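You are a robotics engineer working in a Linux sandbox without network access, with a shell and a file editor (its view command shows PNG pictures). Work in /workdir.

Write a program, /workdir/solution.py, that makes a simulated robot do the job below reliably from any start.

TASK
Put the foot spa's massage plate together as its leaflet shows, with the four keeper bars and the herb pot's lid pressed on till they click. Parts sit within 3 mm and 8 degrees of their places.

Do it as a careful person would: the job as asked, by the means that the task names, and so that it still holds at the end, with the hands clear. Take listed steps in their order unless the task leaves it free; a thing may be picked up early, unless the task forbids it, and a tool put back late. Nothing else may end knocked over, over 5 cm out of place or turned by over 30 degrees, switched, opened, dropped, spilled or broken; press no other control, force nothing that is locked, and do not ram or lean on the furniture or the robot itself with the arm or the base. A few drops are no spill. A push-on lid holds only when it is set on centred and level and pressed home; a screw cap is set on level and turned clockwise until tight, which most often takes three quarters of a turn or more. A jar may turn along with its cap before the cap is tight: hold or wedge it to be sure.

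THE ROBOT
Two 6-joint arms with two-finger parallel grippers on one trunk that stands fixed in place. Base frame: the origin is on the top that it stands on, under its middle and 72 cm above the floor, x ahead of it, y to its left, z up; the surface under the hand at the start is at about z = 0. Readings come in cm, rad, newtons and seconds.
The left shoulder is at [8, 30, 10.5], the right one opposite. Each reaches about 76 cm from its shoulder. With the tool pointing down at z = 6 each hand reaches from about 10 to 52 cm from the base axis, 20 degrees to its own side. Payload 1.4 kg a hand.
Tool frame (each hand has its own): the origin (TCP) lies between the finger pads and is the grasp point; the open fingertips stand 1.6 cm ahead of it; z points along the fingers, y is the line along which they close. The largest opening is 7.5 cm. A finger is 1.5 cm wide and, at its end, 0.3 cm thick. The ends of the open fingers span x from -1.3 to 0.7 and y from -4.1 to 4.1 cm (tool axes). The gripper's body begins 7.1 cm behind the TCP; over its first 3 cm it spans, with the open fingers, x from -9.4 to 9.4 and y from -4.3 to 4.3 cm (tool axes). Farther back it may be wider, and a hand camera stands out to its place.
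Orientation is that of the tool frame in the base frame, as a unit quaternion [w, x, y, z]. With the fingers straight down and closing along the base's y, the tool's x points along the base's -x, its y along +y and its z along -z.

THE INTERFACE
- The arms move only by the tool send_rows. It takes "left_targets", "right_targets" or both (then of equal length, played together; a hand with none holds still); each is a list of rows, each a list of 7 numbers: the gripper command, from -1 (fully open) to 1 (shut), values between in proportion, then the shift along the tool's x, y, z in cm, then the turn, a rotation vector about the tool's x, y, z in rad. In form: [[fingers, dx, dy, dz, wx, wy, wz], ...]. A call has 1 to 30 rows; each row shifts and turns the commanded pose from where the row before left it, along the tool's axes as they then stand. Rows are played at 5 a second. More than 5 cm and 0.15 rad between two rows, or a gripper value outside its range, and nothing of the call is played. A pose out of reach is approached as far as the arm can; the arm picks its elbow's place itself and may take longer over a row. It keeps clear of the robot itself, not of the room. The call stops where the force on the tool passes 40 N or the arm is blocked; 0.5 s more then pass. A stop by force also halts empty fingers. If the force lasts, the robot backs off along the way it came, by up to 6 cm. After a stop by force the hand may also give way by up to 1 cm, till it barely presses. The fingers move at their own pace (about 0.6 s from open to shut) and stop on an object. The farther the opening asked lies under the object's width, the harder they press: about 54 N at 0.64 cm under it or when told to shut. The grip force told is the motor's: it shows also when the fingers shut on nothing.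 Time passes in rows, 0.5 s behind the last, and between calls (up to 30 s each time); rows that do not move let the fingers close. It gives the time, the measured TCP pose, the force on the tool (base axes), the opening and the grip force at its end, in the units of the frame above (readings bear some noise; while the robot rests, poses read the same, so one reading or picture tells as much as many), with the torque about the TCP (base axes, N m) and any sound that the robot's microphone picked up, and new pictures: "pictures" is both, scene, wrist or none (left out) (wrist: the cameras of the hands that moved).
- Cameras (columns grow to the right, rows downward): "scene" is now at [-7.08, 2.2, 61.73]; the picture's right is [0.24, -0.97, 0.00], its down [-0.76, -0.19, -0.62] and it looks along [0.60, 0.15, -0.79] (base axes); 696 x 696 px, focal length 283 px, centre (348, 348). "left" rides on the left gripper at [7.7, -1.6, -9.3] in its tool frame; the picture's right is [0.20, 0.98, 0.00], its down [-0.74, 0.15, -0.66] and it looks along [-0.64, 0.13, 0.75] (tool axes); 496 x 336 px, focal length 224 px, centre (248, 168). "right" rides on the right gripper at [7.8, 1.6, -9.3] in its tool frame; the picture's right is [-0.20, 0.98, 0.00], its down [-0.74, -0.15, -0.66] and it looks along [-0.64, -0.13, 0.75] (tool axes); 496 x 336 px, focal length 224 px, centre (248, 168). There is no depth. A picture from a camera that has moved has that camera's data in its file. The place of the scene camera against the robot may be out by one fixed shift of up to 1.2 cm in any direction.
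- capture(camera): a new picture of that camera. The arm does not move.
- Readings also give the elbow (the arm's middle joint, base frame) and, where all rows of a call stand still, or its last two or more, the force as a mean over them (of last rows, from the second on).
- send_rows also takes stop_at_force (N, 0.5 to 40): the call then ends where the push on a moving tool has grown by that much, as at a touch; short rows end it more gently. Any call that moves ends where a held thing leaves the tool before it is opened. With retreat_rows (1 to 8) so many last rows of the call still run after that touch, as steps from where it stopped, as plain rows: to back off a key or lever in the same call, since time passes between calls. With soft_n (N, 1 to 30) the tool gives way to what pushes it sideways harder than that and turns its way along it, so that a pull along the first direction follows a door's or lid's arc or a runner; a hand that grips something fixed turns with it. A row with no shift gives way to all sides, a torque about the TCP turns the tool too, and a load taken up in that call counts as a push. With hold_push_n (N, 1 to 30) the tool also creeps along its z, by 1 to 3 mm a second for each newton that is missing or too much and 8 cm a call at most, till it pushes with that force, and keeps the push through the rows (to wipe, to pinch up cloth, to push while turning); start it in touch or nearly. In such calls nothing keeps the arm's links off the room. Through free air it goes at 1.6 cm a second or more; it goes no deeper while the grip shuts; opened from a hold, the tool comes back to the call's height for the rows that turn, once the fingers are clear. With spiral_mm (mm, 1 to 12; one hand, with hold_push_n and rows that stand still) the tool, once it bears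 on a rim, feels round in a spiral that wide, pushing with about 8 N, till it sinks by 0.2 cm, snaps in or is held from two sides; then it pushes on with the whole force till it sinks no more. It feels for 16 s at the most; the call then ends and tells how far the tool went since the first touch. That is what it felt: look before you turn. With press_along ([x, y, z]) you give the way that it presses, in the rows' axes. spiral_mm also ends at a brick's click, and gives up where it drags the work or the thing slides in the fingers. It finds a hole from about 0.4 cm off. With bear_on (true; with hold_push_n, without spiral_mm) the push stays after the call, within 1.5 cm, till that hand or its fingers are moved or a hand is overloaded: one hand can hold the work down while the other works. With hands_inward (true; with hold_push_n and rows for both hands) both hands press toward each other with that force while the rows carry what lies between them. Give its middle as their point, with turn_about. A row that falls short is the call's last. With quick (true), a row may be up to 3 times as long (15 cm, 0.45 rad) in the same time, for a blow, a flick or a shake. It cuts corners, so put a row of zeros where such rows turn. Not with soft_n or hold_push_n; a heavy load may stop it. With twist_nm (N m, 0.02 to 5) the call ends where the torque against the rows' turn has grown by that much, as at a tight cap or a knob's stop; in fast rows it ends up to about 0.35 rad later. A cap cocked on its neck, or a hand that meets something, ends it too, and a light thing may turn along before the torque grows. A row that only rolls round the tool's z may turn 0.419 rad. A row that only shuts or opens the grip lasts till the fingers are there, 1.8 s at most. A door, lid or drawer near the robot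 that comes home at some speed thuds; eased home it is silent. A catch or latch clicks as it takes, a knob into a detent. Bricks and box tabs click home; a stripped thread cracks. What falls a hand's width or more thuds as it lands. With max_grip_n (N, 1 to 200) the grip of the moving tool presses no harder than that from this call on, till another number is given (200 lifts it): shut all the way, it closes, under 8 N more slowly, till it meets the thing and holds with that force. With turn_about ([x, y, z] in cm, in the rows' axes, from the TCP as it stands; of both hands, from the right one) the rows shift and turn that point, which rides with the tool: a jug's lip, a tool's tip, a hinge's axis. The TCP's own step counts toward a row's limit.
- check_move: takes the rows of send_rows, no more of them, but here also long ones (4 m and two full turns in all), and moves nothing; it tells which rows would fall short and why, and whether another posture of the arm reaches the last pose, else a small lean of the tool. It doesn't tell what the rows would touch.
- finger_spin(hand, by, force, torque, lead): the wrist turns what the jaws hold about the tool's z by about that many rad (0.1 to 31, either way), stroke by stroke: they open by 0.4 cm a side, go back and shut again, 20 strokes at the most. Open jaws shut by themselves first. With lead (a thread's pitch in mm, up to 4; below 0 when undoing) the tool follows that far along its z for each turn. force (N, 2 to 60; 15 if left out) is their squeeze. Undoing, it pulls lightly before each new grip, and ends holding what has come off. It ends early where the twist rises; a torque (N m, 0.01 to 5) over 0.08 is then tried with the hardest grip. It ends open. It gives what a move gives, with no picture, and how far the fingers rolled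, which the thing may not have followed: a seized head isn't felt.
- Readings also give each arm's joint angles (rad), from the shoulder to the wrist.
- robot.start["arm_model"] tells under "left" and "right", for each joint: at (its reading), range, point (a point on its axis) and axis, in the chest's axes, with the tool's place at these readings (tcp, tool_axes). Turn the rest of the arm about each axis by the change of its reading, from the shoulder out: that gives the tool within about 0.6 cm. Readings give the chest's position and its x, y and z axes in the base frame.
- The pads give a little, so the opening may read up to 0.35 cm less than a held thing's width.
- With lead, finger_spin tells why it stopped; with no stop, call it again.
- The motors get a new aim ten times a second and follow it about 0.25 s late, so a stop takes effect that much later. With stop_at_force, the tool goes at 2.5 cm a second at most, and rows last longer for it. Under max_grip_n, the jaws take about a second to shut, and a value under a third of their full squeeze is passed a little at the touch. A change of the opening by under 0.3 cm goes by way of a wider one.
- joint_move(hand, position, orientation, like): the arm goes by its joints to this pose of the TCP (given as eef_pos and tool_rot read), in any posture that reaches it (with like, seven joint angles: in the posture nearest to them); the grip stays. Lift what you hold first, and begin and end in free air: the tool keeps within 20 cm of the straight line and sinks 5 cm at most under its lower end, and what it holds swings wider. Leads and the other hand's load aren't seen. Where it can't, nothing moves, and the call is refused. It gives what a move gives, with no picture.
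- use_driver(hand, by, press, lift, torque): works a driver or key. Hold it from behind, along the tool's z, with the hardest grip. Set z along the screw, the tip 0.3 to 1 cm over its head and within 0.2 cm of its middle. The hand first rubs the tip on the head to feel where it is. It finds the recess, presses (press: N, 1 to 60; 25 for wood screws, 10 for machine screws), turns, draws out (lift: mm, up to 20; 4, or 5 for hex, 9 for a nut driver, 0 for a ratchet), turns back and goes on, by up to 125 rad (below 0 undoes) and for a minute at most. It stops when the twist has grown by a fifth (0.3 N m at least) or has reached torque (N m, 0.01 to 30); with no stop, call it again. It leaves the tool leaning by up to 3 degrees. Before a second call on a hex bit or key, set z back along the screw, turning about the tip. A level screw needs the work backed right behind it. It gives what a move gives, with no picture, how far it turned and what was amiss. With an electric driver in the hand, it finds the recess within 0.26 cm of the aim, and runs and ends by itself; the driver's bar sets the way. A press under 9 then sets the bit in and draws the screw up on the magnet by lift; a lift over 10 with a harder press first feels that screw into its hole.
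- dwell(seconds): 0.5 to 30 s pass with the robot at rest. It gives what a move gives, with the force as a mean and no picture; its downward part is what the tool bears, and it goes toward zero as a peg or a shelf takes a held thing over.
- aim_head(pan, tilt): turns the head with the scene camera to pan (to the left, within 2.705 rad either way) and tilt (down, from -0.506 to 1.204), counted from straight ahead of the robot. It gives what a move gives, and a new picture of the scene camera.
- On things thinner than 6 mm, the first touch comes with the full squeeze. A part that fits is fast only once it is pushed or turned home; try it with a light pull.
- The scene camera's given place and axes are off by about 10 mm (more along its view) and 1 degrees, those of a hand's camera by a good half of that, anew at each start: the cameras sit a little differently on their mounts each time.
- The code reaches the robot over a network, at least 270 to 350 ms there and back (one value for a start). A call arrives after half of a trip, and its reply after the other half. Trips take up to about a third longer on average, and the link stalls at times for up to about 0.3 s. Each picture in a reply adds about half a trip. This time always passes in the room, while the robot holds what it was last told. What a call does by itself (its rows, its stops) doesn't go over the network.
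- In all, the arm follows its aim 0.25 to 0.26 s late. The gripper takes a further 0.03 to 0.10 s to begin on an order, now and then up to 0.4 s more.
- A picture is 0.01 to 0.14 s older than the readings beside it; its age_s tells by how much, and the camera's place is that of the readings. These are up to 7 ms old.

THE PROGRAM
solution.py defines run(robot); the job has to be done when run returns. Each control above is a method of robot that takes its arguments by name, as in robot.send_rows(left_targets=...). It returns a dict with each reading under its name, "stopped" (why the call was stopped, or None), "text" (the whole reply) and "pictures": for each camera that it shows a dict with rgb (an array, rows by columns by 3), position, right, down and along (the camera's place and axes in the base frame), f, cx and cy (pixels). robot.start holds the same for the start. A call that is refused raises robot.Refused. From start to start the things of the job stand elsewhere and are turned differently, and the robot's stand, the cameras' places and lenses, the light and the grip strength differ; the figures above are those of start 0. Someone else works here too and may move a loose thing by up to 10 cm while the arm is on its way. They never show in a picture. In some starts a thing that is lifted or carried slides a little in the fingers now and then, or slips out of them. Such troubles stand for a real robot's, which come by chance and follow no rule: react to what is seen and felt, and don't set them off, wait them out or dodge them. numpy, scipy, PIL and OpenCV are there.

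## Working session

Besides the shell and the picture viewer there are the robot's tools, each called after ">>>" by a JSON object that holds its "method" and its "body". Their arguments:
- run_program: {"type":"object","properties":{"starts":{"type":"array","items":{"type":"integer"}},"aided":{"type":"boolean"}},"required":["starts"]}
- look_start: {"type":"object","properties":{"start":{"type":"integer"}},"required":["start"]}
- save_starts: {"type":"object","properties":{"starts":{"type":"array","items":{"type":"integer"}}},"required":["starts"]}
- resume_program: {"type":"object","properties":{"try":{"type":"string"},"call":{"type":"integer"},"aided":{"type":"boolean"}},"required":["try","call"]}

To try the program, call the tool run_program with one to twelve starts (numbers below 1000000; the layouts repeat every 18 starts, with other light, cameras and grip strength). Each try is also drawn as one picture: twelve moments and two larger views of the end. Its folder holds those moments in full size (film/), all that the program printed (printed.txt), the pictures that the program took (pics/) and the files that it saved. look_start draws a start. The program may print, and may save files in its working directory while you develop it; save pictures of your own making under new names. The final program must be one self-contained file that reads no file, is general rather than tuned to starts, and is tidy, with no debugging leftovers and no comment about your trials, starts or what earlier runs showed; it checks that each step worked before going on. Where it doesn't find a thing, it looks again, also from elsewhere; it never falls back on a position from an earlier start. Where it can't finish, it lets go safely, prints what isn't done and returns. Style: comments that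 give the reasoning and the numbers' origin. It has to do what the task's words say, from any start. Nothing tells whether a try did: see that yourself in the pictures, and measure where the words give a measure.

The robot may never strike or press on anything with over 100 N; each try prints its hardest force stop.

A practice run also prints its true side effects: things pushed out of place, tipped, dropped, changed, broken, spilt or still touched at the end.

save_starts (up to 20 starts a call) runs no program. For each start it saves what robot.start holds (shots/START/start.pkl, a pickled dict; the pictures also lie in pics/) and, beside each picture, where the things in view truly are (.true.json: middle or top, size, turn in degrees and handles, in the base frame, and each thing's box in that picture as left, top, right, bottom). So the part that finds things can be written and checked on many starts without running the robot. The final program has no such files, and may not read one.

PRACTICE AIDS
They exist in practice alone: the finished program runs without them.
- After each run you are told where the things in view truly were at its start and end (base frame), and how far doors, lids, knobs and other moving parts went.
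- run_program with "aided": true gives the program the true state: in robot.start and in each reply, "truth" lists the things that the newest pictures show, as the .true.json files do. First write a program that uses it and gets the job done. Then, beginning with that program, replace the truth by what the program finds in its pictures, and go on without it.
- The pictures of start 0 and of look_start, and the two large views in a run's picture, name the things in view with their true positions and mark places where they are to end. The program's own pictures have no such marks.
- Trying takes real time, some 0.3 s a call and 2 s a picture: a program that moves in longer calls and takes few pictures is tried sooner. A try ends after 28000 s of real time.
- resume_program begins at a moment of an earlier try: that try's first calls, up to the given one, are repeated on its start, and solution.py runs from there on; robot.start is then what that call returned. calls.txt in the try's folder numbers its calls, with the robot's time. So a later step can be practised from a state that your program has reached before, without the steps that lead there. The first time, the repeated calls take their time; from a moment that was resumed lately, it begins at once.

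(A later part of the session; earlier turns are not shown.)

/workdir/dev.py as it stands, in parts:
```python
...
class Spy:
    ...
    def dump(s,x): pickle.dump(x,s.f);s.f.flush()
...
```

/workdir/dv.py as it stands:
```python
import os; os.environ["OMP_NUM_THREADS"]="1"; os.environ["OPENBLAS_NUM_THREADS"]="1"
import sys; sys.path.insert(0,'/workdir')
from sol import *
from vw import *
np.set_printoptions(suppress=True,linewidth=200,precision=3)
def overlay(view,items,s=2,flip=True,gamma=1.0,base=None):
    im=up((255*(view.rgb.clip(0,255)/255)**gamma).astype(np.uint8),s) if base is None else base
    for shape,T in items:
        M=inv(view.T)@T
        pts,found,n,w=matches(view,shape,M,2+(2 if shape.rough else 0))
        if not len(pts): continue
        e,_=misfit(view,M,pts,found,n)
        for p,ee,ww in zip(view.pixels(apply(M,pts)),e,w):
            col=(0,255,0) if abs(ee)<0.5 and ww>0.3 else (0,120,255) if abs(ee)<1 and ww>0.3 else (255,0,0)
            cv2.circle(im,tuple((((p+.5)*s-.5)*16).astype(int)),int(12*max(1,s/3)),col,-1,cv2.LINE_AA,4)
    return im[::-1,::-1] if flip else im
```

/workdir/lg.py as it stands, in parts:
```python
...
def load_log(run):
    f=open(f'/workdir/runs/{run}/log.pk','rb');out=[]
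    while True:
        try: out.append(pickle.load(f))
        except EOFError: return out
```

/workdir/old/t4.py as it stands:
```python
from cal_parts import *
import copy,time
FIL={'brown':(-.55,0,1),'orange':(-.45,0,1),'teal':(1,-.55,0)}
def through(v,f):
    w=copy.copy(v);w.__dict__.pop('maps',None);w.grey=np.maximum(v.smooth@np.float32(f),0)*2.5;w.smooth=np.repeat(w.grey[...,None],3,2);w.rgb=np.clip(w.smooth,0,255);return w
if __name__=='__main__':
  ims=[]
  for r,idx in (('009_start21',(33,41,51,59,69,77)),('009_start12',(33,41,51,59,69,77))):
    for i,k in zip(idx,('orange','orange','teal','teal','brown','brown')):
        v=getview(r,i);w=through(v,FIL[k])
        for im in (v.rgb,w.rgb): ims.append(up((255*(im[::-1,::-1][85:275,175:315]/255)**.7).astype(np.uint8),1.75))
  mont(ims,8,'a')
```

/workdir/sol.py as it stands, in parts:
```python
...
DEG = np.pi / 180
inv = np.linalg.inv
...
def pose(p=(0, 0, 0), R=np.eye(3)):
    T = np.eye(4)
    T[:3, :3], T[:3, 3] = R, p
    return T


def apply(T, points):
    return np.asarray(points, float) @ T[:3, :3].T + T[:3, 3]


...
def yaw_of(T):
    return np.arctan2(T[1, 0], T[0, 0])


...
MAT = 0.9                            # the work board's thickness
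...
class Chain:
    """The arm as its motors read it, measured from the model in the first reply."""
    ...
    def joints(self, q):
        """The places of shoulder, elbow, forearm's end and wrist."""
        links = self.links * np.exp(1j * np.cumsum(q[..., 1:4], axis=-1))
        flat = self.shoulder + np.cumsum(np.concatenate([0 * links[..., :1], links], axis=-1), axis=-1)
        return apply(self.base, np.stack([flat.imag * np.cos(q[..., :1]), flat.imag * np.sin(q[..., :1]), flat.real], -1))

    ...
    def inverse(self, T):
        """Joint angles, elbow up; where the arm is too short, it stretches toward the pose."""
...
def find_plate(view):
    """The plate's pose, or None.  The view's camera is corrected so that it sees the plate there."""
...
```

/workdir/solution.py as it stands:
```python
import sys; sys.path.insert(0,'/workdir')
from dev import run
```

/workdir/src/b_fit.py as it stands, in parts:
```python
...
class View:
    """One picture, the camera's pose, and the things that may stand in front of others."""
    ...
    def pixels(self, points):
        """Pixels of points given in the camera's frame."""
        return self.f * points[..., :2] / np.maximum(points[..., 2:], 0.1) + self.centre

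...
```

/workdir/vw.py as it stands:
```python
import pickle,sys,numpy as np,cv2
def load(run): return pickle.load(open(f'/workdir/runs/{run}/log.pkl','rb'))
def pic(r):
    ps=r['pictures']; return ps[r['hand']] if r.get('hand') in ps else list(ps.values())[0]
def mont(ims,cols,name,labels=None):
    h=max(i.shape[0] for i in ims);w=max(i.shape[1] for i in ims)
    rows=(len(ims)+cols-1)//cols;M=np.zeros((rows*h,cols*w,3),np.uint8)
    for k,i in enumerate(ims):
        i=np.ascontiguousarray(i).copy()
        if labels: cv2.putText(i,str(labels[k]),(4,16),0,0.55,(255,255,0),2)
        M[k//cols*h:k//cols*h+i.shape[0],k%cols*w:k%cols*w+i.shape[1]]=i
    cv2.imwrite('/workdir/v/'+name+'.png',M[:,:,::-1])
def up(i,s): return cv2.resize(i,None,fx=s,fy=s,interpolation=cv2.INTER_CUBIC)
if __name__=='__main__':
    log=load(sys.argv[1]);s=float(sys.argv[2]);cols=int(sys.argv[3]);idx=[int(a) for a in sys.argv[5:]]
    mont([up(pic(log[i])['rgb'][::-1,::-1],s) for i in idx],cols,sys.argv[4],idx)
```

```bash
cd /workdir && cat rp.py | head -80 && cat dev.py && cat nt.sh sm.sh && ls runs | tail -40
```

```text
"""replay of logged sights: items(run,ns) -> (n, view, arm-like, bench, expected pose, kind)"""
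from vf import *
import sol
class A: pass
def items(run,ns=None,what='sight'):
    L=load_log(run);calls,fits=views(L);sc=next(e for e in L if e[0]=='call' and e[2]=='aim_head');v=View(sc[4]['pictures']['scene']);P=find_plate(v);WH={}
    for n in sorted(fits):
        for f in fits[n]:
            if f[2]=='fix' and f[10]>.8 and f[3] not in WH:
                w=mkview(calls,f);w.T=P@inv(f[6])@w.T;WH[f[3]]=white_of(w,P)
            if f[2]==what and (ns is None or n in ns):
                v=mkview(calls,f);fx=[g for g in fits[n] if g[2]=='fix'];v.fixed=bool(fx) and fx[0][10]>.65 and norm(fx[0][5]-f[5])>1e-9
                a=A();a.tool=f[5]@inv(f[8]);a.residual=np.zeros(6);a.white=WH.get(f[3]);a.mount=f[8]
                yield n,v,a,Bench(P),f,next(k for k in STEPS if k.name==f[4])
def truth_shift(run,P):
    L=load_log(run);t=[t for t in L[0][1]['truth'] if t['name']=='massage plate'][0]['centre'];return P[:3,3]-[t[0],t[1],MAT]
def calibrated(run,upto=9999):
    """a Job whose arms have learnt from the logged fixes"""
    L=load_log(run);calls,fits=views(L);st=L[0][1];J=Job(type('R',(),{'start':st}))
    sc=next(e for e in L if e[0]=='call' and e[2]=='aim_head');P=find_plate(View(sc[4]['pictures']['scene']));J.bench=Bench(P)
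    for n in sorted(fits):
        for f in fits[n]:
            if f[2]=='fix' and f[10]>.75 and n<=upto:
                arm=J.arms[f[3]=='right'];arm.read(calls[n][4]);true=P@inv(f[6])@f[5]@inv(f[8])
                if len(arm.body.sightings)<3 or norm(twist_between(arm.body.true_pose(arm.q),true)[:3])<1: arm.body.learn(arm.q,true,inv(spread(.05,.2)))
    return J,calls,fits
import os; os.environ["OMP_NUM_THREADS"]="1"; os.environ["OPENBLAS_NUM_THREADS"]="1"
import sys,pickle,time,traceback,shutil; sys.path.insert(0,'/workdir')
import sol
from sol import *
cv2.setNumThreads(1)
SPY=[None];F=[None]
def say(*a):
    if F[0] is None: F[0]=open('notes.txt','w')
    print(*a,file=F[0],flush=True)
class Spy:
    def __init__(s,robot): s.r=robot;s.start=robot.start;s.Refused=robot.Refused;s.f=open('log.pk','wb');s.n=0;s.last=robot.start;s.dump(('start',robot.start));s.truth=robot.start.get('truth');s.t=0;SPY[0]=s
    def dump(s,x): pickle.dump(x,s.f);s.f.flush()
    def __getattr__(s,name):
        def call(**kw):
            if os.path.exists('/workdir/LIMIT') and s.n>=int(open('/workdir/LIMIT').read()): raise RuntimeError('limit')
            try: r=getattr(s.r,name)(**kw)
            except s.Refused as e: say('  REFUSED',name,e);raise
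            s.n+=1;s.dump(('call',s.n,name,kw,r));s.last=r;s.t=r.get('t',s.t)
            if r.get('truth'): s.truth=r['truth']
            extra=[f'{k}: {v}' for k,v in r.items() if k in('heard','stopped') and v]
            extra+=[l[:160] for l in r['text'].split('\n') if 'out of reach' in l or 'fall short' in l]
            if extra: say(f'    [{s.n} t{s.t}]',*extra)
            return r
        return call
def tw(e): return '('+' '.join(f'{x:.1f}' for x in e[:3]*10)+' | '+' '.join(f'{x:.1f}' for x in e[3:]/DEG)+')'
def at(T): return '['+' '.join(f'{x:.1f}' for x in T[:3,3])+']'
def posture(arm,T):
    q=arm.body.angles_for(T);return f'tilt {np.arccos(min(1,-T[2,2]))/DEG:.0f} pitch {180-q[1:4].sum()/DEG:.0f} side {q[4]/DEG-90:.0f} roll {q[5]/DEG:.0f}'
LAST=[]
_refine=sol.refine
def refine(view,shape,T,expected,*a,**k):
    f=_refine(view,shape,T,expected,*a,**k);f.shape=shape;f.exp=expected;LAST.append(f);return f
sol.refine=refine
def name_of(shape): return 'keeper bar' if shape is BAR_ON_SIDE else next((k.name for k in STEPS if k.shape is shape),'plate')
def logfit(what,arm,view,fit,VT=None):
    s=SPY[0];s.dump(('fit',s.n,what,arm.side,name_of(getattr(fit,'shape',None)),view.T if VT is None else VT,fit.T,getattr(fit,'exp',fit.T),arm.mount,arm.width,fit.share))
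def wrap(cls,name,static=False):
    def deco(f):
        old=getattr(cls,name)
        def new(*a,**k): return f(old,*a,**k)
        setattr(cls,name,staticmethod(new) if static else new)
    return deco
def best(): return max(LAST,key=lambda f:f.share,default=Fit(np.eye(4),0,0,None))
def nearest(T): return min(LAST,key=lambda f:norm(twist_between(f.T,T)*[1,1,.1,3,3,3]),default=Fit(T,0,0,None))
@wrap(Bench,'fix')
def _(old,self,arm,view,model):
    LAST.clear();before=arm.tool;VT=view.T;ok=old(self,arm,view,model);f=best();logfit('fix',arm,view,f,VT)
    say(f'   {SPY[0].n} fix {arm.side[0]} {f.share:.2f}/{f.count}',tw(twist_between(before,arm.tool)) if ok else 'NO');return ok
ARM=[None,None]
@wrap(Bench,'look')
def _(old,self,arm): ARM[:]=arm,old(self,arm);return ARM[1]
@wrap(Bench,'sight')
def _(old,self,arm,part,view):
    LAST.clear();before=part.T;ok=old(self,arm,part,view);f=nearest(part.T) if ok else best();logfit('sight',arm,view,f)
    say(f'   {SPY[0].n} sight {part.kind.name} {f.share:.2f}/{f.count}',(tw(twist_between(before,part.kind.like(part.T,before)))+at(part.T)+('' if part.upright else ' NOT UPRIGHT')) if ok else 'NO');return ok
@wrap(Bench,'find_in_hand',True)
def _(old,arm,view,*a):
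    LAST.clear();before=arm.hold;ok=old(arm,view,*a);f=nearest(arm.tool@arm.hold) if ok else best();logfit('hand',arm,view,f)
    say(f'   {SPY[0].n} hand {f.share:.2f}/{f.count}',tw(twist_between(before,arm.load.kind.like(arm.hold,before))) if ok else 'NO');return ok
@wrap(Bench,'shows_seated')
def _(old,self,arm,view,seat,*a):
    LAST.clear();ok=old(self,arm,view,seat,*a);f=best();logfit('check',arm,view,f)
    say(f'   {SPY[0].n} check {f.share:.2f}/{f.count}',tw(twist_between(seat.kind.like(seat.T,f.T),f.T)),ok or 'NO');return ok
@wrap(Bench,'spot')
def _(old,self,*a,**k):
    n=len(self.loose);old(self,*a,**k);say(f'  {SPY[0].n} spot',*[p.kind.name.split()[-1 if p.kind in(BAR,POT,LID) else 0]+at(p.T) for p in self.loose[n:]],'| missing',*[k.name for k in STEPS if self.missing(k)>0])
@wrap(Arm,'settle')
def _(old,self,T,*a,**k):
    n=SPY[0].n;old(self,T,*a,**k);say(f'   settled in {SPY[0].n-n}',tw(twist_between(T,self.tool)))
@wrap(Arm,'sink')
def _(old,self,T):
    n=SPY[0].n;old(self,T);say(f'   sunk in {SPY[0].n-n}',tw(twist_between(T,self.tool)))
@wrap(Job,'take')
def _(old,self,arm,part,T):
    say(f'{SPY[0].n} t{SPY[0].t:.0f} TAKE {part.kind.name} {arm.side} {at(part.T)}',posture(arm,T),f'gap {arm.opening-part.kind.width:.1f}',('at %.1f'%((inv(T)@part.T)[0,3]))*(part.kind is BAR));old(self,arm,part,T);say(f'   width {arm.width}')
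@wrap(Job,'lower',True)
def _(old,arm,kind,T):
    n=SPY[0].n;say(f'  {n} lower {at(T@arm.hold if arm.load else T)}',posture(arm,T),tw(twist_between(T,arm.tool)));ok=old(arm,kind,T)
    say(f'   lowered in {SPY[0].n-n}',tw(twist_between(T,arm.tool)),SPY[0].last.get(arm.side+'_force'),ok or 'FAILED');return ok
@wrap(Job,'inspect')
def _(old,self,seat):
    was=seat.filled;say(f'{SPY[0].n} t{SPY[0].t:.0f} INSPECT {seat.kind.name} {at(seat.T)} filled={was}');r=old(self,seat)
    if seat.filled!=was: say(f'{SPY[0].n} >> seat CHANGED to filled={seat.filled}')
    return r
for nm in('set_down','roll','press','drag','recover','search','calibrate'):
    def mk(nm):
        @wrap(Job,nm)
        def _(old,self,*a,**k):
            if nm!='calibrate' or len(a[0].body.sightings)<3: say(f'{SPY[0].n} t{SPY[0].t:.0f} {nm.upper()}')
            return old(self,*a,**k)
    mk(nm)
def _print(*a): say(f'{SPY[0].n} t{SPY[0].t:.0f} >>',*a);print(f'[{SPY[0].n}]',*a)
sol.print=_print
def run(robot):
    shutil.copy('/workdir/sol.py','sol_used.py')
    t=time.process_time()
    try: sol.run(Spy(robot))
    except Exception: say(traceback.format_exc());print(traceback.format_exc()[-500:])
    say('cpu',time.process_time()-t,'t',SPY[0].t)
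# ---- staged accidents, chosen by the start number's thousands
def stage(job,kind,targets,drop=.3,pitches=None):
    b=job.bench;part=min((p for p in b.loose if p.kind is kind),key=lambda p:abs(p.T[1,3]-targets[0][1,3]));keep=kind.grips,kind.shallowness
    if pitches:
        idx=[i for i in range(len(kind.grips)) if (i%15)*7-49 in pitches];kind.grips,kind.shallowness=kind.grips[idx],kind.shallowness[idx]
    job.onward=lambda part:({a:np.full(len(kind.grips),0. if a.side==('left' if targets[0][1,3]>0 else 'right') or abs(targets[0][1,3])<15 else 9.) for a in job.arms},99)
    arm,T=job.approach(part);job.take(arm,part,T);kind.grips,kind.shallowness=keep;del job.onward
    poses=shifted((np.array(targets)[:,None]@kind.spins@inv(arm.hold)).reshape(-1,4,4),drop*EZ)
    cost=awkwardness(arm,poses,[kind.width+.3],b.ground,b.blocks());say('STAGE',kind.name,cost.min())
    if not np.isfinite(cost.min()): return job.set_down(arm)
    P=poses[cost.argmin()];job.go(arm,shifted(P,3*EZ));b.look(arm);arm.settle(P,.15);part.T=shifted(job.let_go(arm),-drop*EZ);b.loose.append(part)
def lying(job,kind,x,y): return [job.bench.plate@pose((x,y,kind.size[2]))@turns(2,a*DEG)@turns(0,np.pi/2) for a in range(0,360,15)]
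def flat(job,kind,x,y,z,yaw): return [job.bench.plate@level_pose(kind,(x,y,z+kind.height),yaw*DEG)]
def clear_spot(job,kind):
    s=job.bench.stages(Part(kind,np.eye(4)));g=clearance(s,kind.balls,job.bench.blocks());p=s[np.argmax(g-.02*np.abs(np.abs(s[:,1,3])-15))];return apply(inv(job.bench.plate),p[:3,3])[:2]
SCEN={1:lambda j:(stage(j,POT,lying(j,POT,*clear_spot(j,POT)),.2,(-42,42,-49,49)),stage(j,PUMICE,lying(j,PUMICE,*clear_spot(j,PUMICE)),.2,(-42,42,-49,49)),
        stage(j,TEAL,flat(j,TEAL,0,-17.2,0,0),1.6)),
      2:lambda j:(stage(j,BROWN,flat(j,BROWN,0,9.4,SLAB,0),2.2),stage(j,BAR,flat(j,BAR,0,-3.3,SLAB,0),2.4),stage(j,LID,flat(j,LID,-3,-8,SLAB,0),3.5),stage(j,ORANGE,flat(j,ORANGE,2,22,0,30),3))}
@wrap(Job,'survey')
def _(old,self):
    old(self);k=int(os.getcwd().split('start')[-1])//1000 if 'start' in os.getcwd() else int(os.environ.get('SCEN',0))
    if k in SCEN and not hasattr(self,'staged'):
        self.staged=True
        try: SCEN[k](self)
        except Trouble as e: say('staging failed',e)
        say('==== STAGED');self.recover()
def number(): return int(os.getcwd().split('start')[-1])//1000 if 'start' in os.getcwd() else int(os.environ.get('SCEN',0))
@wrap(Job,'step')
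def _(old,self):
    b=self.bench;done=self.__dict__.setdefault('tricks',set());n=len(b.filled())
    if number()==3:
        if n==3 and 1 not in done:
            done.add(1);seat=[s for s in b.filled() if s.kind is ORANGE][0];seat.filled=False;p=Part(ORANGE,seat.T);b.loose.append(p)
            arm,T=self.approach(p);self.take(arm,p,T);P=shifted(T,[1.6,0,.6]);arm.settle(shifted(P,EZ*2),.3);arm.settle(P,.3);self.let_go(arm);seat.filled=True;say('==== STAGED roller');raise Trouble('staged')
        if n==8 and 2 not in done:
            done.add(2);max((s for s in b.filled() if s.kind is BAR),key=lambda s:-abs(s.T[1,3]-b.plate[1,3])).filled=False;say('==== STAGED lost bar')
    return old(self)
# nt.sh run from to : notes between two call numbers
awk -v a=$2 -v b=$3 '{if (match($0,/^ *\[?[0-9]+ /)) {s=substr($0,RSTART,RLENGTH); gsub(/[^0-9]/,"",s); n=s+0} if(n>=a && n<=b) print substr($0,1,170)}' /workdir/runs/$1/notes.txt
# sm.sh run... : unusual events
for r in "$@"; do echo "== $r"; grep -E ">>|DRAG|PRESS|SET_DOWN|ROLL|SEARCH|STAGE|FAILED|pop|(sight|hand|check).*NO|NOT UPRIGHT|Error|short|stopped" /workdir/runs/$r/notes.txt | cut -c1-110 | sed 's/  */ /g' | grep -v "done: all" | tr '\n' ';'; echo; done
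012_start16
012_start4
012_start5
013_start0
013_start1
013_start14
013_start15
013_start16
013_start2
013_start3
013_start6
014_start0
014_start10
014_start11
014_start12
014_start14
014_start7
014_start8
014_start9
015_start1012
015_start2003
015_start26
015_start31
015_start35
016_start36
016_start37
016_start38
016_start39
016_start42
016_start43
017_start38
018_start3008
018_start44
018_start45
018_start46
018_start47
018_start48
019_start47
019_start48
020_start48
```

View /workdir/start0/pics/000_scene.png

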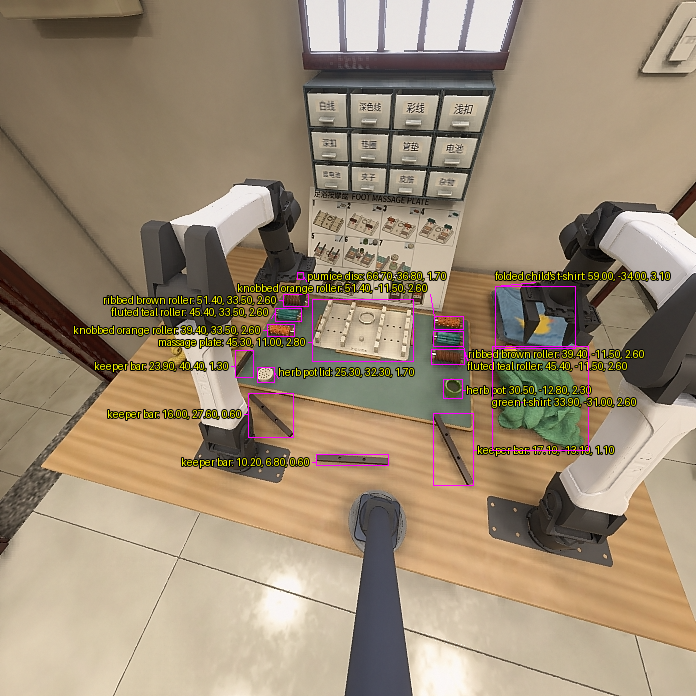

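```bash
cd /workdir && cat vf.py | head -30; ls runs/*/log.pk | wc -l; cat > st13.py <<'E'
from vf import *
import glob,sys
rows=[]
for p in sorted(glob.glob('runs/01[2-8]*/log.pk')):
    run=p.split('/')[1];L=load_log(run);st=L[0][1]
    if not st.get('truth'): continue
    P=[t for t in st['truth'] if t['name']=='massage plate']
    if not P: continue
    P=np.array(P[0]['centre']);B={s:Chain(st,s) for s in('left','right')}
    dr=[t for t in st['truth'] if 'drawer' in t['name']]
    for e in L:
        if e[0]=='call' and e[2]=='send_rows':
            for s in B:
                if s+'_targets' in e[3]:
                    r=e[4];w,x,y,z=r[s+'_tool_rot'];T=pose(r[s+'_eef_pos'],Rotation.from_quat([x,y,z,w]).as_matrix());q=B[s].inverse(T);J=B[s].joints(q)
                    rows.append((run,e[1],s,J[2]-P*[1,1,0],J[3]-P*[1,1,0],T[:3,3]-P*[1,1,0],r[s+'_force'],q))
    del L
pickle.dump(rows,open('wr.pk','wb'))
E
python3 st13.py && python3 - <<'E'
import pickle,numpy as np
np.set_printoptions(precision=1,suppress=True,linewidth=200)
R=pickle.load(open('/workdir/wr.pk','rb'));print(len(R))
R=[r for r in R if abs(r[4][1])<32]
R.sort(key=lambda r:-max(r[3][0],r[4][0]))
seen={}
for r in R:
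    k=(r[0],r[1]//12)
    if k in seen: continue
    seen[k]=1;print(r[0],r[1],r[2][0],r[3],r[4],r[5],np.array(r[6]),np.round(np.degrees(r[7][5])))
    if len(seen)>32: break
E
```

```text
"""overlay of logged fits: vf.py run name cols scale n[:what] ..."""
from dv import *; from lg import *; import tr
SH={k.name:k.shape for k in tr.KINDS.values()};SH['plate']=PLATE
def views(L):
    calls={e[1]:e for e in L if e[0]=='call'};fits={}
    for e in L:
        if e[0]=='fit': fits.setdefault(e[1],[]).append(e)
    return calls,fits
def mkview(calls,f):
    _,n,what,side,name,VT,T,exp,mount,width,share=f[:11];r=calls[n][4]
    if side=='scene': return View(r['pictures']['scene'],VT)
    return View(r['pictures'][side],VT,[(hand_shape(round(width,1)),inv(mount),.15)])
if __name__=='__main__':
    calls,fits=views(load_log(sys.argv[1]));ims=[];s=float(sys.argv[4])
    for a in sys.argv[5:]:
        n=int(a.rstrip('r'));fs=[f for f in fits.get(n,[]) if f[2]!='fix'] or fits.get(n)
        if not fs: p=list(calls[n][4]['pictures'].values())[0]['rgb'];ims.append(up(p[::-1,::-1],s));continue
        f=fs[-1];v=mkview(calls,f);ims.append(overlay(v,[] if a.endswith('r') else [(SH[f[4]],f[6])],s,gamma=.8,flip=f[3]!='scene'))
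    mont(ims,int(sys.argv[3]),sys.argv[2],sys.argv[5:])
52
7717
013_start0 318 l [10.6 30.5 26. ] [14.7 31.5 20. ] [22.1 26.4  5.3] [ 2.2  0.2 -0.6] 35.0
014_start0 369 l [10.5 27.7 27.1] [14.7 28.4 21.1] [21.5 26.1  5.4] [ 4.9  2.2 -0.1] 26.0
013_start0 416 l [10.4 30.4 26.7] [14.7 31.4 20.8] [22.2 26.4  6.2] [0.2 0.2 1.5] 35.0
013_start0 509 l [10.4 30.5 26.4] [14.6 31.5 20.4] [22.1 26.4  5.8] [ 3.5  0.2 -0.7] 36.0
013_start0 425 l [10.1 30.4 26.9] [14.4 31.4 20.9] [22.  26.4  6.3] [0.1 0.  0. ] 35.0
018_start45 298 r [ 6.3 -9.2 31.2] [ 6.1 -9.3 23.8] [ 4.8 -1.2  8.7] [-2.9 -0.5 -1.2] 106.0
018_start45 287 r [ 5.9 -9.1 27.6] [ 5.7 -9.2 20.2] [ 4.2 -1.   5.2] [-1.6 -1.4  1.1] 106.0
018_start45 13 l [ 4.9 26.7 31.6] [ 5.8 26.5 24.3] [ 7.6 22.   7.8] [ 2.1 -0.5  1.9] -102.0
014_start0 18 l [ 5.5 18.3 30.8] [ 5.7 18.3 23.4] [ 6.7 22.5  6.7] [-0.2 -0.1 -1.7] 94.0
012_start0 18 l [ 5.4 18.2 30.6] [ 5.7 18.2 23.2] [ 6.6 22.4  6.5] [ 0.7  0.9 -1.7] 93.0
014_start9 281 r [  5.6 -19.4  31.2] [  5.2 -19.4  23.8] [ -0.2 -17.5   7.6] [ 0.6 -0.7 -1.3] 4.0
014_start9 274 r [  5.6 -19.8  30. ] [  5.1 -19.8  22.7] [ -0.4 -18.1   6.4] [-0.8  0.2  1.6] 2.0
018_start45 340 r [  5.5 -12.2  30.3] [  5.6 -12.1  22.9] [ 4.7 -1.6  9.3] [ 0.3 -0.1 -1.2] 103.0
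014_start0 418 l [ 5.6 10.8 27.9] [ 5.5 10.8 20.5] [4.1 0.7 6.6] [-0.3  1.1  1.1] -98.0
014_start0 430 l [ 5.5 11.5 30.5] [ 5.5 11.5 23.1] [4.3 1.2 9.3] [ 0.3 -0.1 -1.5] -98.0
017_start38 213 r [  5.1 -11.1  31.3] [  5.5 -11.1  23.9] [  2.2 -11.7   7. ] [ 1.  -0.3  0.3] 7.0
013_start0 18 l [ 5.2 18.2 30.6] [ 5.5 18.2 23.2] [ 6.6 22.5  6.6] [ 0.3  0.  -1.8] 94.0
017_start38 217 r [  4.9 -11.2  30.2] [  5.5 -11.1  22.8] [  2.5 -11.7   5.9] [-0.6  0.6 -0.7] 7.0
018_start45 331 r [  5.4 -11.1  27.8] [  5.4 -11.1  20.4] [ 4.4 -1.1  6.4] [ 2.  -0.5  0.4] 104.0
018_start3008 247 r [  4.8 -11.1  31.5] [  5.4 -11.1  24.1] [  2.5 -11.6   7.2] [ 0.2 -0.5  0.7] 7.0
013_start16 200 r [ 4.8 -4.  31.3] [ 5.4 -3.9 23.9] [ 2.6 -4.3  7. ] [-0.1  0.   0.6] 9.0
013_start2 179 r [  4.7 -11.5  33.1] [  5.4 -11.4  25.7] [  2.6 -11.8   8.7] [-5.7 -1.1 -2.1] 5.0
018_start3008 252 r [  4.7 -11.2  30.2] [  5.3 -11.1  22.8] [  2.5 -11.6   5.9] [-2.  -0.6 -1.5] 7.0
017_start38 82 r [  4.8 -18.1  31.4] [  5.3 -18.1  24. ] [  6.4 -22.8   7.5] [ 0.2  0.  -2. ] -93.0
014_start9 105 r [  5.1 -26.2  30.7] [  5.2 -26.2  23.3] [  5.7 -21.7   6.7] [ 5.3 -1.4  0.9] 84.0
013_start15 197 r [  4.5 -13.4  31.4] [  5.2 -13.3  24. ] [  2.3 -11.8   7.2] [1.6 0.5 0. ] 8.0
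013_start16 170 r [  4.5 -11.5  31.2] [  5.2 -11.5  23.8] [  2.4 -11.6   6.8] [3.1 0.4 1.2] 1.0
012_start16 69 r [  4.8 -18.6  30.9] [  5.2 -18.6  23.5] [  6.  -23.3   6.9] [ 5.5 -2.   1.3] -98.0
013_start16 211 r [ 4.4 -4.  33.1] [ 5.2 -3.9 25.8] [ 2.7 -4.4  8.8] [-5.  -0.8 -1.4] 9.0
013_start16 68 r [  4.7 -18.4  31. ] [  5.2 -18.5  23.6] [  6.  -23.2   7.1] [ 4.9 -1.1  0.4] -98.0
013_start2 180 r [  4.5 -11.4  31.1] [  5.1 -11.3  23.7] [  2.1 -11.7   6.8] [ 3.1 -0.2  1.2] 5.0
014_start0 121 l [ 4.9 11.7 30.2] [ 5.1 11.7 22.8] [5.  7.5 6.1] [-0.8  1.2  0.8] -94.0
012_start15 53 l [ 4.4 26.8 31.5] [ 5.1 26.6 24.2] [ 6.3 21.9  7.7] [-3.3  1.1 -1.9] -102.0
```

```bash
cd /workdir && python3 - <<'E'
from vf import *
import glob,json
np.set_printoptions(precision=1,suppress=True,linewidth=200)
L=load_log('018_start48');st=L[0][1]
print([ (t['name'],t.get('centre'),t.get('size')) for t in st['truth'] if 'plate' in t['name'] or 'drawer' in t['name'] or 'leaf' in t['name']])
B=Chain(st,'right')
for e in L:
    if e[0]=='call' and 336<=e[1]<=346 and e[2]=='send_rows':
        r=e[4];s='right';w,x,y,z=r[s+'_tool_rot'];T=pose(r[s+'_eef_pos'],Rotation.from_quat([x,y,z,w]).as_matrix());q=B.inverse(T);J=B.joints(q)
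        print(e[1],list(e[3])[0],J[1],J[2],J[3],T[:3,3],r[s+'_force'],np.degrees(q).round(),r['stopped'])
print(st['arm_model']['right'])
E
bash nt.sh 018_start48 325 350; ls runs/020_start48 runs/020_start48/film; grep -h -o '"name": "[^"]*"' shots/*/pics/*scene.true.json | sort | uniq -c | sort -rn | head -40
```

```text
[]
336 right_targets [ 20.4 -21.   32.2] [41.7 -7.7 33.9] [42.4 -7.2 26.5] [40.5  0.6 11.3] [-1.3, 0.4, -0.7] [ 32.  35.  66.  74.  78. 104.] None
338 right_targets [ 23.8 -18.7  28.8] [44.7 -5.4 33.3] [47.1 -3.9 26.4] [47.9 -0.3  9.6] [-4.0, -2.9, -1.9] [32. 46. 47. 65. 89. 30.] None
339 right_targets [ 23.8 -18.7  28.7] [44.8 -5.4 33.3] [47.1 -3.9 26.4] [47.9 -0.3  9.6] [-3.6, -3.1, -1.1] [32. 46. 47. 65. 89. 30.] None
340 right_targets [ 23.8 -18.7  28.7] [44.8 -5.4 33.2] [47.1 -3.9 26.4] [47.9 -0.3  9.6] [-1.8, -0.4, -0.4] [32. 46. 47. 65. 89. 30.] None
341 right_targets [ 24.3 -18.5  28.1] [45.  -5.5 34.5] [47.3 -4.  27.6] [48.2 -0.3 10.8] [-5.0, -2.9, -2.2] [32. 48. 41. 69. 89. 30.] None
342 right_targets [ 24.  -24.6  30.9] [ 47.8 -17.5  35.5] [ 50.1 -16.9  28.5] [ 51.  -14.4  11.5] [-4.2, 1.9, -2.2] [17. 39. 54. 68. 89. 24.] stopped in row 9 (right hand): the arm was blocked (forearm on something outside); the commanded pose is now the measured one
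343 right_targets [ 24.  -24.6  30.9] [ 47.8 -17.5  35.5] [ 50.  -16.8  28.5] [ 51.  -14.4  11.5] [-2.3, 2.9, -1.2] [17. 39. 54. 68. 89. 24.] None
344 right_targets [ 24.3 -24.8  30.7] [ 47.8 -18.1  36.8] [ 50.2 -17.4  29.8] [ 51.4 -14.9  12.8] [-4.8, -1.6, -2.8] [16. 40. 50. 71. 89. 24.] None
345 right_targets [  6.9 -32.1  36.9] [ 16.7 -55.3  38.4] [ 17.1 -56.1  31. ] [ 15.6 -54.1  14. ] [1.1, -1.9, 2.5] [-67.   1. 100.  73.  92.  -2.] None
{'at': [0.00367, 0.43284, 0.0, 1.27182, 1.42925, 1.56347, 0.01065], 'range': [[-2.58309, 3.01942], [-1.53589, 2.05949], [0.0, 0.0], [0.03491, 3.05433], [-1.53589, 1.53589], [0.03491, 3.10669], [-2.05949, 2.05949]], 'point': [[6.0, -30.0, -4.09], [8.0, -29.99, 0.0], [8.0, -29.99, 0.0], [19.07, -29.95, 23.97], [44.16, -29.86, 26.64], [48.16, -29.84, 19.27], [44.24, -29.83, 15.71]], 'axis': [[0.0, 0.0, 1.0], [-0.0037, 1.0, 0.0], [0.0, 0.0, 0.0], [-0.0037, 1.0, 0.0], [-0.0037, 1.0, 0.0], [-1.0, -0.0037, -0.0077], [0.0076, 0.0074, -0.9999]], 'slides': [False, False, False, False, False, False, False], 'tcp': [39.94, -29.71, 2.58], 'tool_axes': [[-0.9999, 0.0069, -0.0076], [0.0069, 0.9999, 0.0074], [0.0076, 0.0074, -0.9999]]}
   329 fix r 0.88/450 (-0.9 1.3 0.7 | 0.1 -0.1 0.2)
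   329 check 0.55/100 (-2.2 0.7 -2.5 | -3.3 0.3 0.1) NO
   329 sight keeper bar 0.98/12 NO
329 t882 >> trouble: the keeper bar is not where it was seen
329 t882 RECOVER
  334 spot pot[17.7 3.7 2.3] lid[28.4 -24.7 1.7] bar[24.6 8.0 1.5] pumice[43.4 26.3 2.6] | missing
334 t897 INSPECT keeper bar [39.1 0.3 4.5] filled=False
   336 fix r 0.84/532 (-0.6 -0.6 -0.0 | 0.1 0.0 -0.0)
   336 check 0.53/125 (2.4 2.0 0.4 | 4.9 -1.4 0.4) NO
   336 sight keeper bar 0.72/107 (25.5 0.9 -11.0 | 12.7 -2.1 0.6)[41.7 0.4 3.4] NOT UPRIGHT
   339 fix r 0.82/295 (0.5 -0.9 0.4 | 0.1 -0.5 -0.2)
   339 sight keeper bar 1.00/9 NO
339 t935 >> trouble: the keeper bar is not where it was seen
339 t935 RECOVER
    [342 t956.0] stopped: stopped in row 9 (right hand): the arm was blocked (forearm on something outside); the commanded pose is now the measured one
342 t956 >> trouble: stopped in row 9 (right hand): the arm was blocked (forearm on something outside); the commanded pose is now the measured one
342 t956 RECOVER
  346 spot pot[17.7 3.7 2.3] lid[28.2 -24.7 1.7] bar[24.6 8.0 1.5] pumice[43.4 26.3 2.6] | missing
346 t965 INSPECT keeper bar [39.1 0.3 4.5] filled=False
   348 fix r 0.86/527 (-0.4 -0.6 -0.0 | 0.2 0.2 0.1)
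   348 check 0.48/126 (3.2 2.4 0.9 | 5.1 -0.9 -0.5) NO
   348 sight keeper bar 0.76/59 (3.3 0.4 -15.7 | 7.7 -4.7 1.2)[39.5 0.3 2.9]
runs/020_start48:
calls.txt
film
film.png
pics
printed.txt
solution.py
v.pk

runs/020_start48/film:
00_0s.png
01_49s.png
02_74s.png
03_118s.png
04_166s.png
05_250s.png
06_312s.png
07_441s.png
08_609s.png
09_792s.png
10_880s.png
11_951s.png
     70 "name": "keeper bar"
     36 "name": "ribbed brown roller"
     36 "name": "knobbed orange roller"
     36 "name": "fluted teal roller"
     18 "name": "pumice disc"
     18 "name": "herb pot"
     18 "name": "herb pot lid"
     17 "name": "yellow t-shirt"
     12 "name": "massage plate"
     10 "name": "massage work board"
      9 "name": "green t-shirt"
      7 "name": "folded child's t-shirt"
      1 "name": "massage leaflet"
```

```bash
cd /workdir && ls runs/020_start48/pics runs/019_start48 runs/019_start48/pics | tail -20; cat runs/020_start48/printed.txt | tail -5; tail -3 runs/020_start48/calls.txt; cat runs/020_start48/solution.py | head -30
```

```text
000_left.json
000_left.png
000_right.json
000_right.png
000_scene.json
000_scene.png
001_scene.json
001_scene.png
002_scene.json
002_scene.png
003_scene.json
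003_scene.png
004_scene.json
004_scene.png

runs/020_start48/pics:
396_scene.json
396_scene.png
397_left.json
397_left.png
chest position: [0.0, -0.0, 10.49]
chest axes: [[1.0, 0.0, 0.0], [0.0, 1.0, -0.0001], [0.0, 0.0001, 1.0]]
head pan, tilt: [-0.3, 0.55]
hardest press of base, trunk or arm so far: 43 N
stops so far: 1
342 948.4 s send_rows
343 950.0 s aim_head
344 950.5 s capture
import pickle
def run(robot):
    out=[]
    for pan,tilt in ((-.3,.55),):
        r=robot.aim_head(pan=pan,tilt=tilt);out.append(r['pictures']['scene']);print([t for t in r['truth'] if 'drawer' in t['name'] or 'leaflet' in t['name']][:3],[t['name'] for t in r['truth']][13:],r['text'][650:])
    out.append(robot.capture(camera='left')['pictures']['left'])
    pickle.dump((out,robot.start),open('v.pk','wb'))
```

View /workdir/runs/020_start48/film.png

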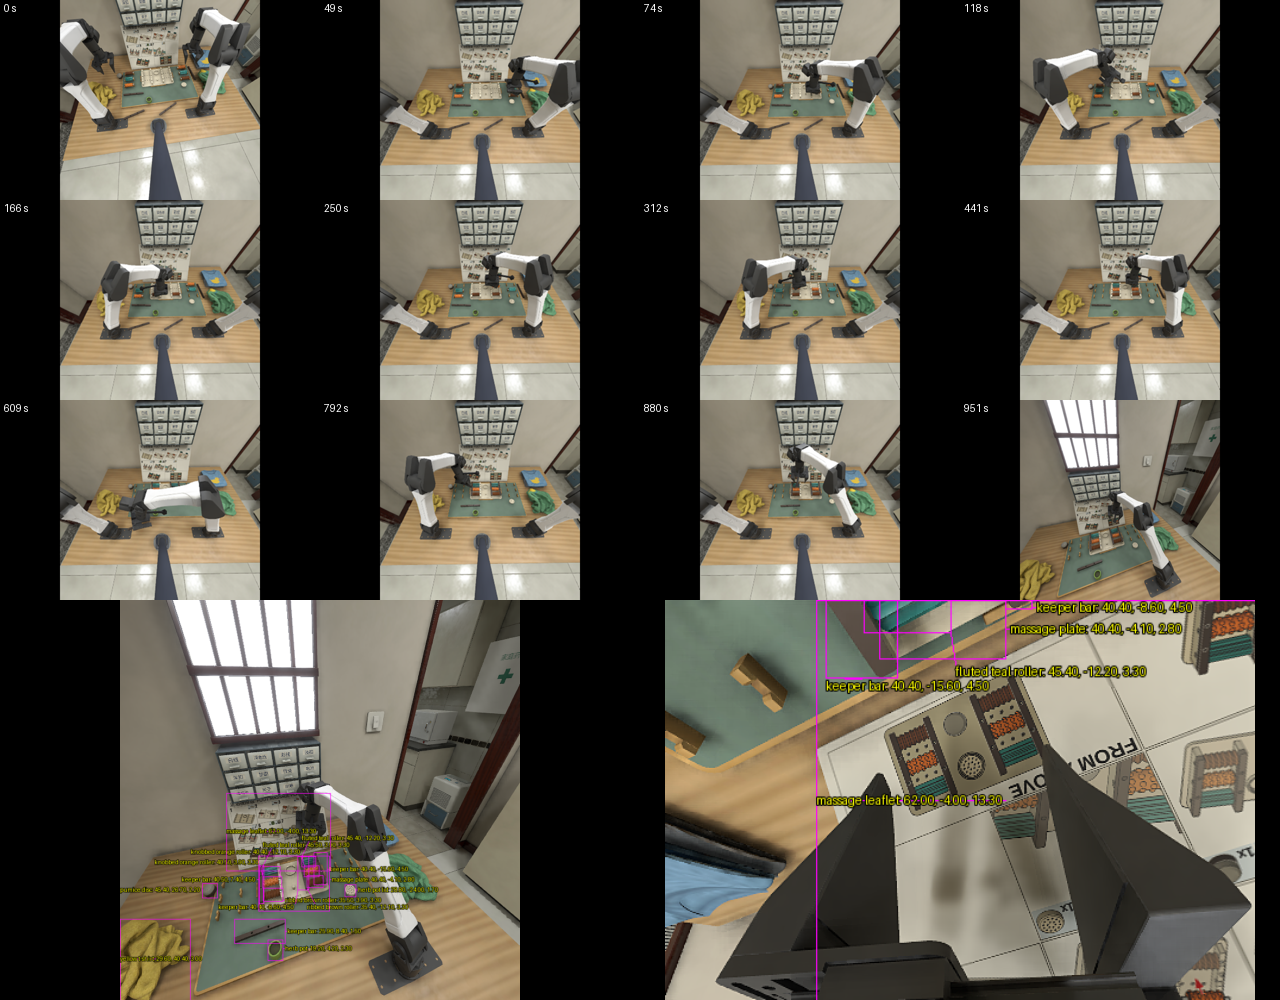

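```bash
cd /workdir && cat t4.py; cat dv.py | head -50; ls shots
```

```text
from rp import *
L=load_log('018_start48');calls,fits=views(L);r=calls[342];print(r[4]['text'][:700]);J,_,_=calibrated('018_start48',341);arm=J.arms[1];arm.read(calls[341][4]);T=arm.reading
for i,row in enumerate(r[3]['right_targets'][:14]):
    T=T@pose(row[1:4],rot(np.array(row[4:])));print(i+1,np.round(row,2),T[:3,3].round(1),(arm.body.inverse(T)).round(2))
arm.read(r[4]);print(arm.q.round(2),arm.body.joints(arm.q).round(1),J.bench.plate[:3,3])
L=load_log('018_start47');ims=[]
for e in L:
    if e[0]=='call' and e[2]=='aim_head':
        v=View(e[4]['pictures']['scene']);import sol;o=sol.refine;R=[]
        sol.refine=lambda *a,**k:(R.append(o(*a,**k)),R[-1])[1];P=find_plate(v);sol.refine=o;print(e[3],R[-1].share,R[-1].count,P is None);ims.append(overlay(View(e[4]['pictures']['scene']),[(BOARD,R[-1].T)],1,flip=False)[150:520])
mont(ims,2,'a',['a']*len(ims))
import os; os.environ["OMP_NUM_THREADS"]="1"; os.environ["OPENBLAS_NUM_THREADS"]="1"
import sys; sys.path.insert(0,'/workdir')
from sol import *
from vw import *
np.set_printoptions(suppress=True,linewidth=200,precision=3)
def overlay(view,items,s=2,flip=True,gamma=1.0,base=None):
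    im=up((255*(view.rgb.clip(0,255)/255)**gamma).astype(np.uint8),s) if base is None else base
    for shape,T in items:
        M=inv(view.T)@T
        pts,found,n,w=matches(view,shape,M,2+(2 if shape.rough else 0))
        if not len(pts): continue
        e,_=misfit(view,M,pts,found,n)
        for p,ee,ww in zip(view.pixels(apply(M,pts)),e,w):
            col=(0,255,0) if abs(ee)<0.5 and ww>0.3 else (0,120,255) if abs(ee)<1 and ww>0.3 else (255,0,0)
            cv2.circle(im,tuple((((p+.5)*s-.5)*16).astype(int)),int(12*max(1,s/3)),col,-1,cv2.LINE_AA,4)
    return im[::-1,::-1] if flip else im
0
1
10
11
12
13
14
15
16
17
2
3
4
5
6
7
8
9
```

```bash
cd /workdir && cat > t6.py <<'E'
from dv import *
import pickle
ims=[];names=[]
for n in range(18):
    st=pickle.load(open(f'shots/{n}/start.pkl','rb'));v=View(st['pictures']['scene']);P=find_plate(v)
    if P is None: print(n,'no plate');continue
    im=np.ascontiguousarray(v.rgb.clip(0,255).astype(np.uint8))
    c=np.array([(22,y,z) for y,z in((-20.7,27),(18.7,27),(18.7,47),(-20.7,47))],float)-[0,0,MAT]
    px=v.pixels(apply(inv(v.T)@P,c));cv2.polylines(im,[px.astype(np.int32)],True,(255,0,255),1)
    m=px.mean(0).astype(int);ims.append(im[max(m[1]-90,0):max(m[1]-90,0)+180,max(m[0]-130,0):max(m[0]-130,0)+260]);names.append(f'{n} {P[0,3]:.0f} {P[1,3]:.0f} {yaw_of(P)/DEG:.0f}')
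mont(ims,5,'a',names)
E
python3 t6.py
```

```text
(no output)
```

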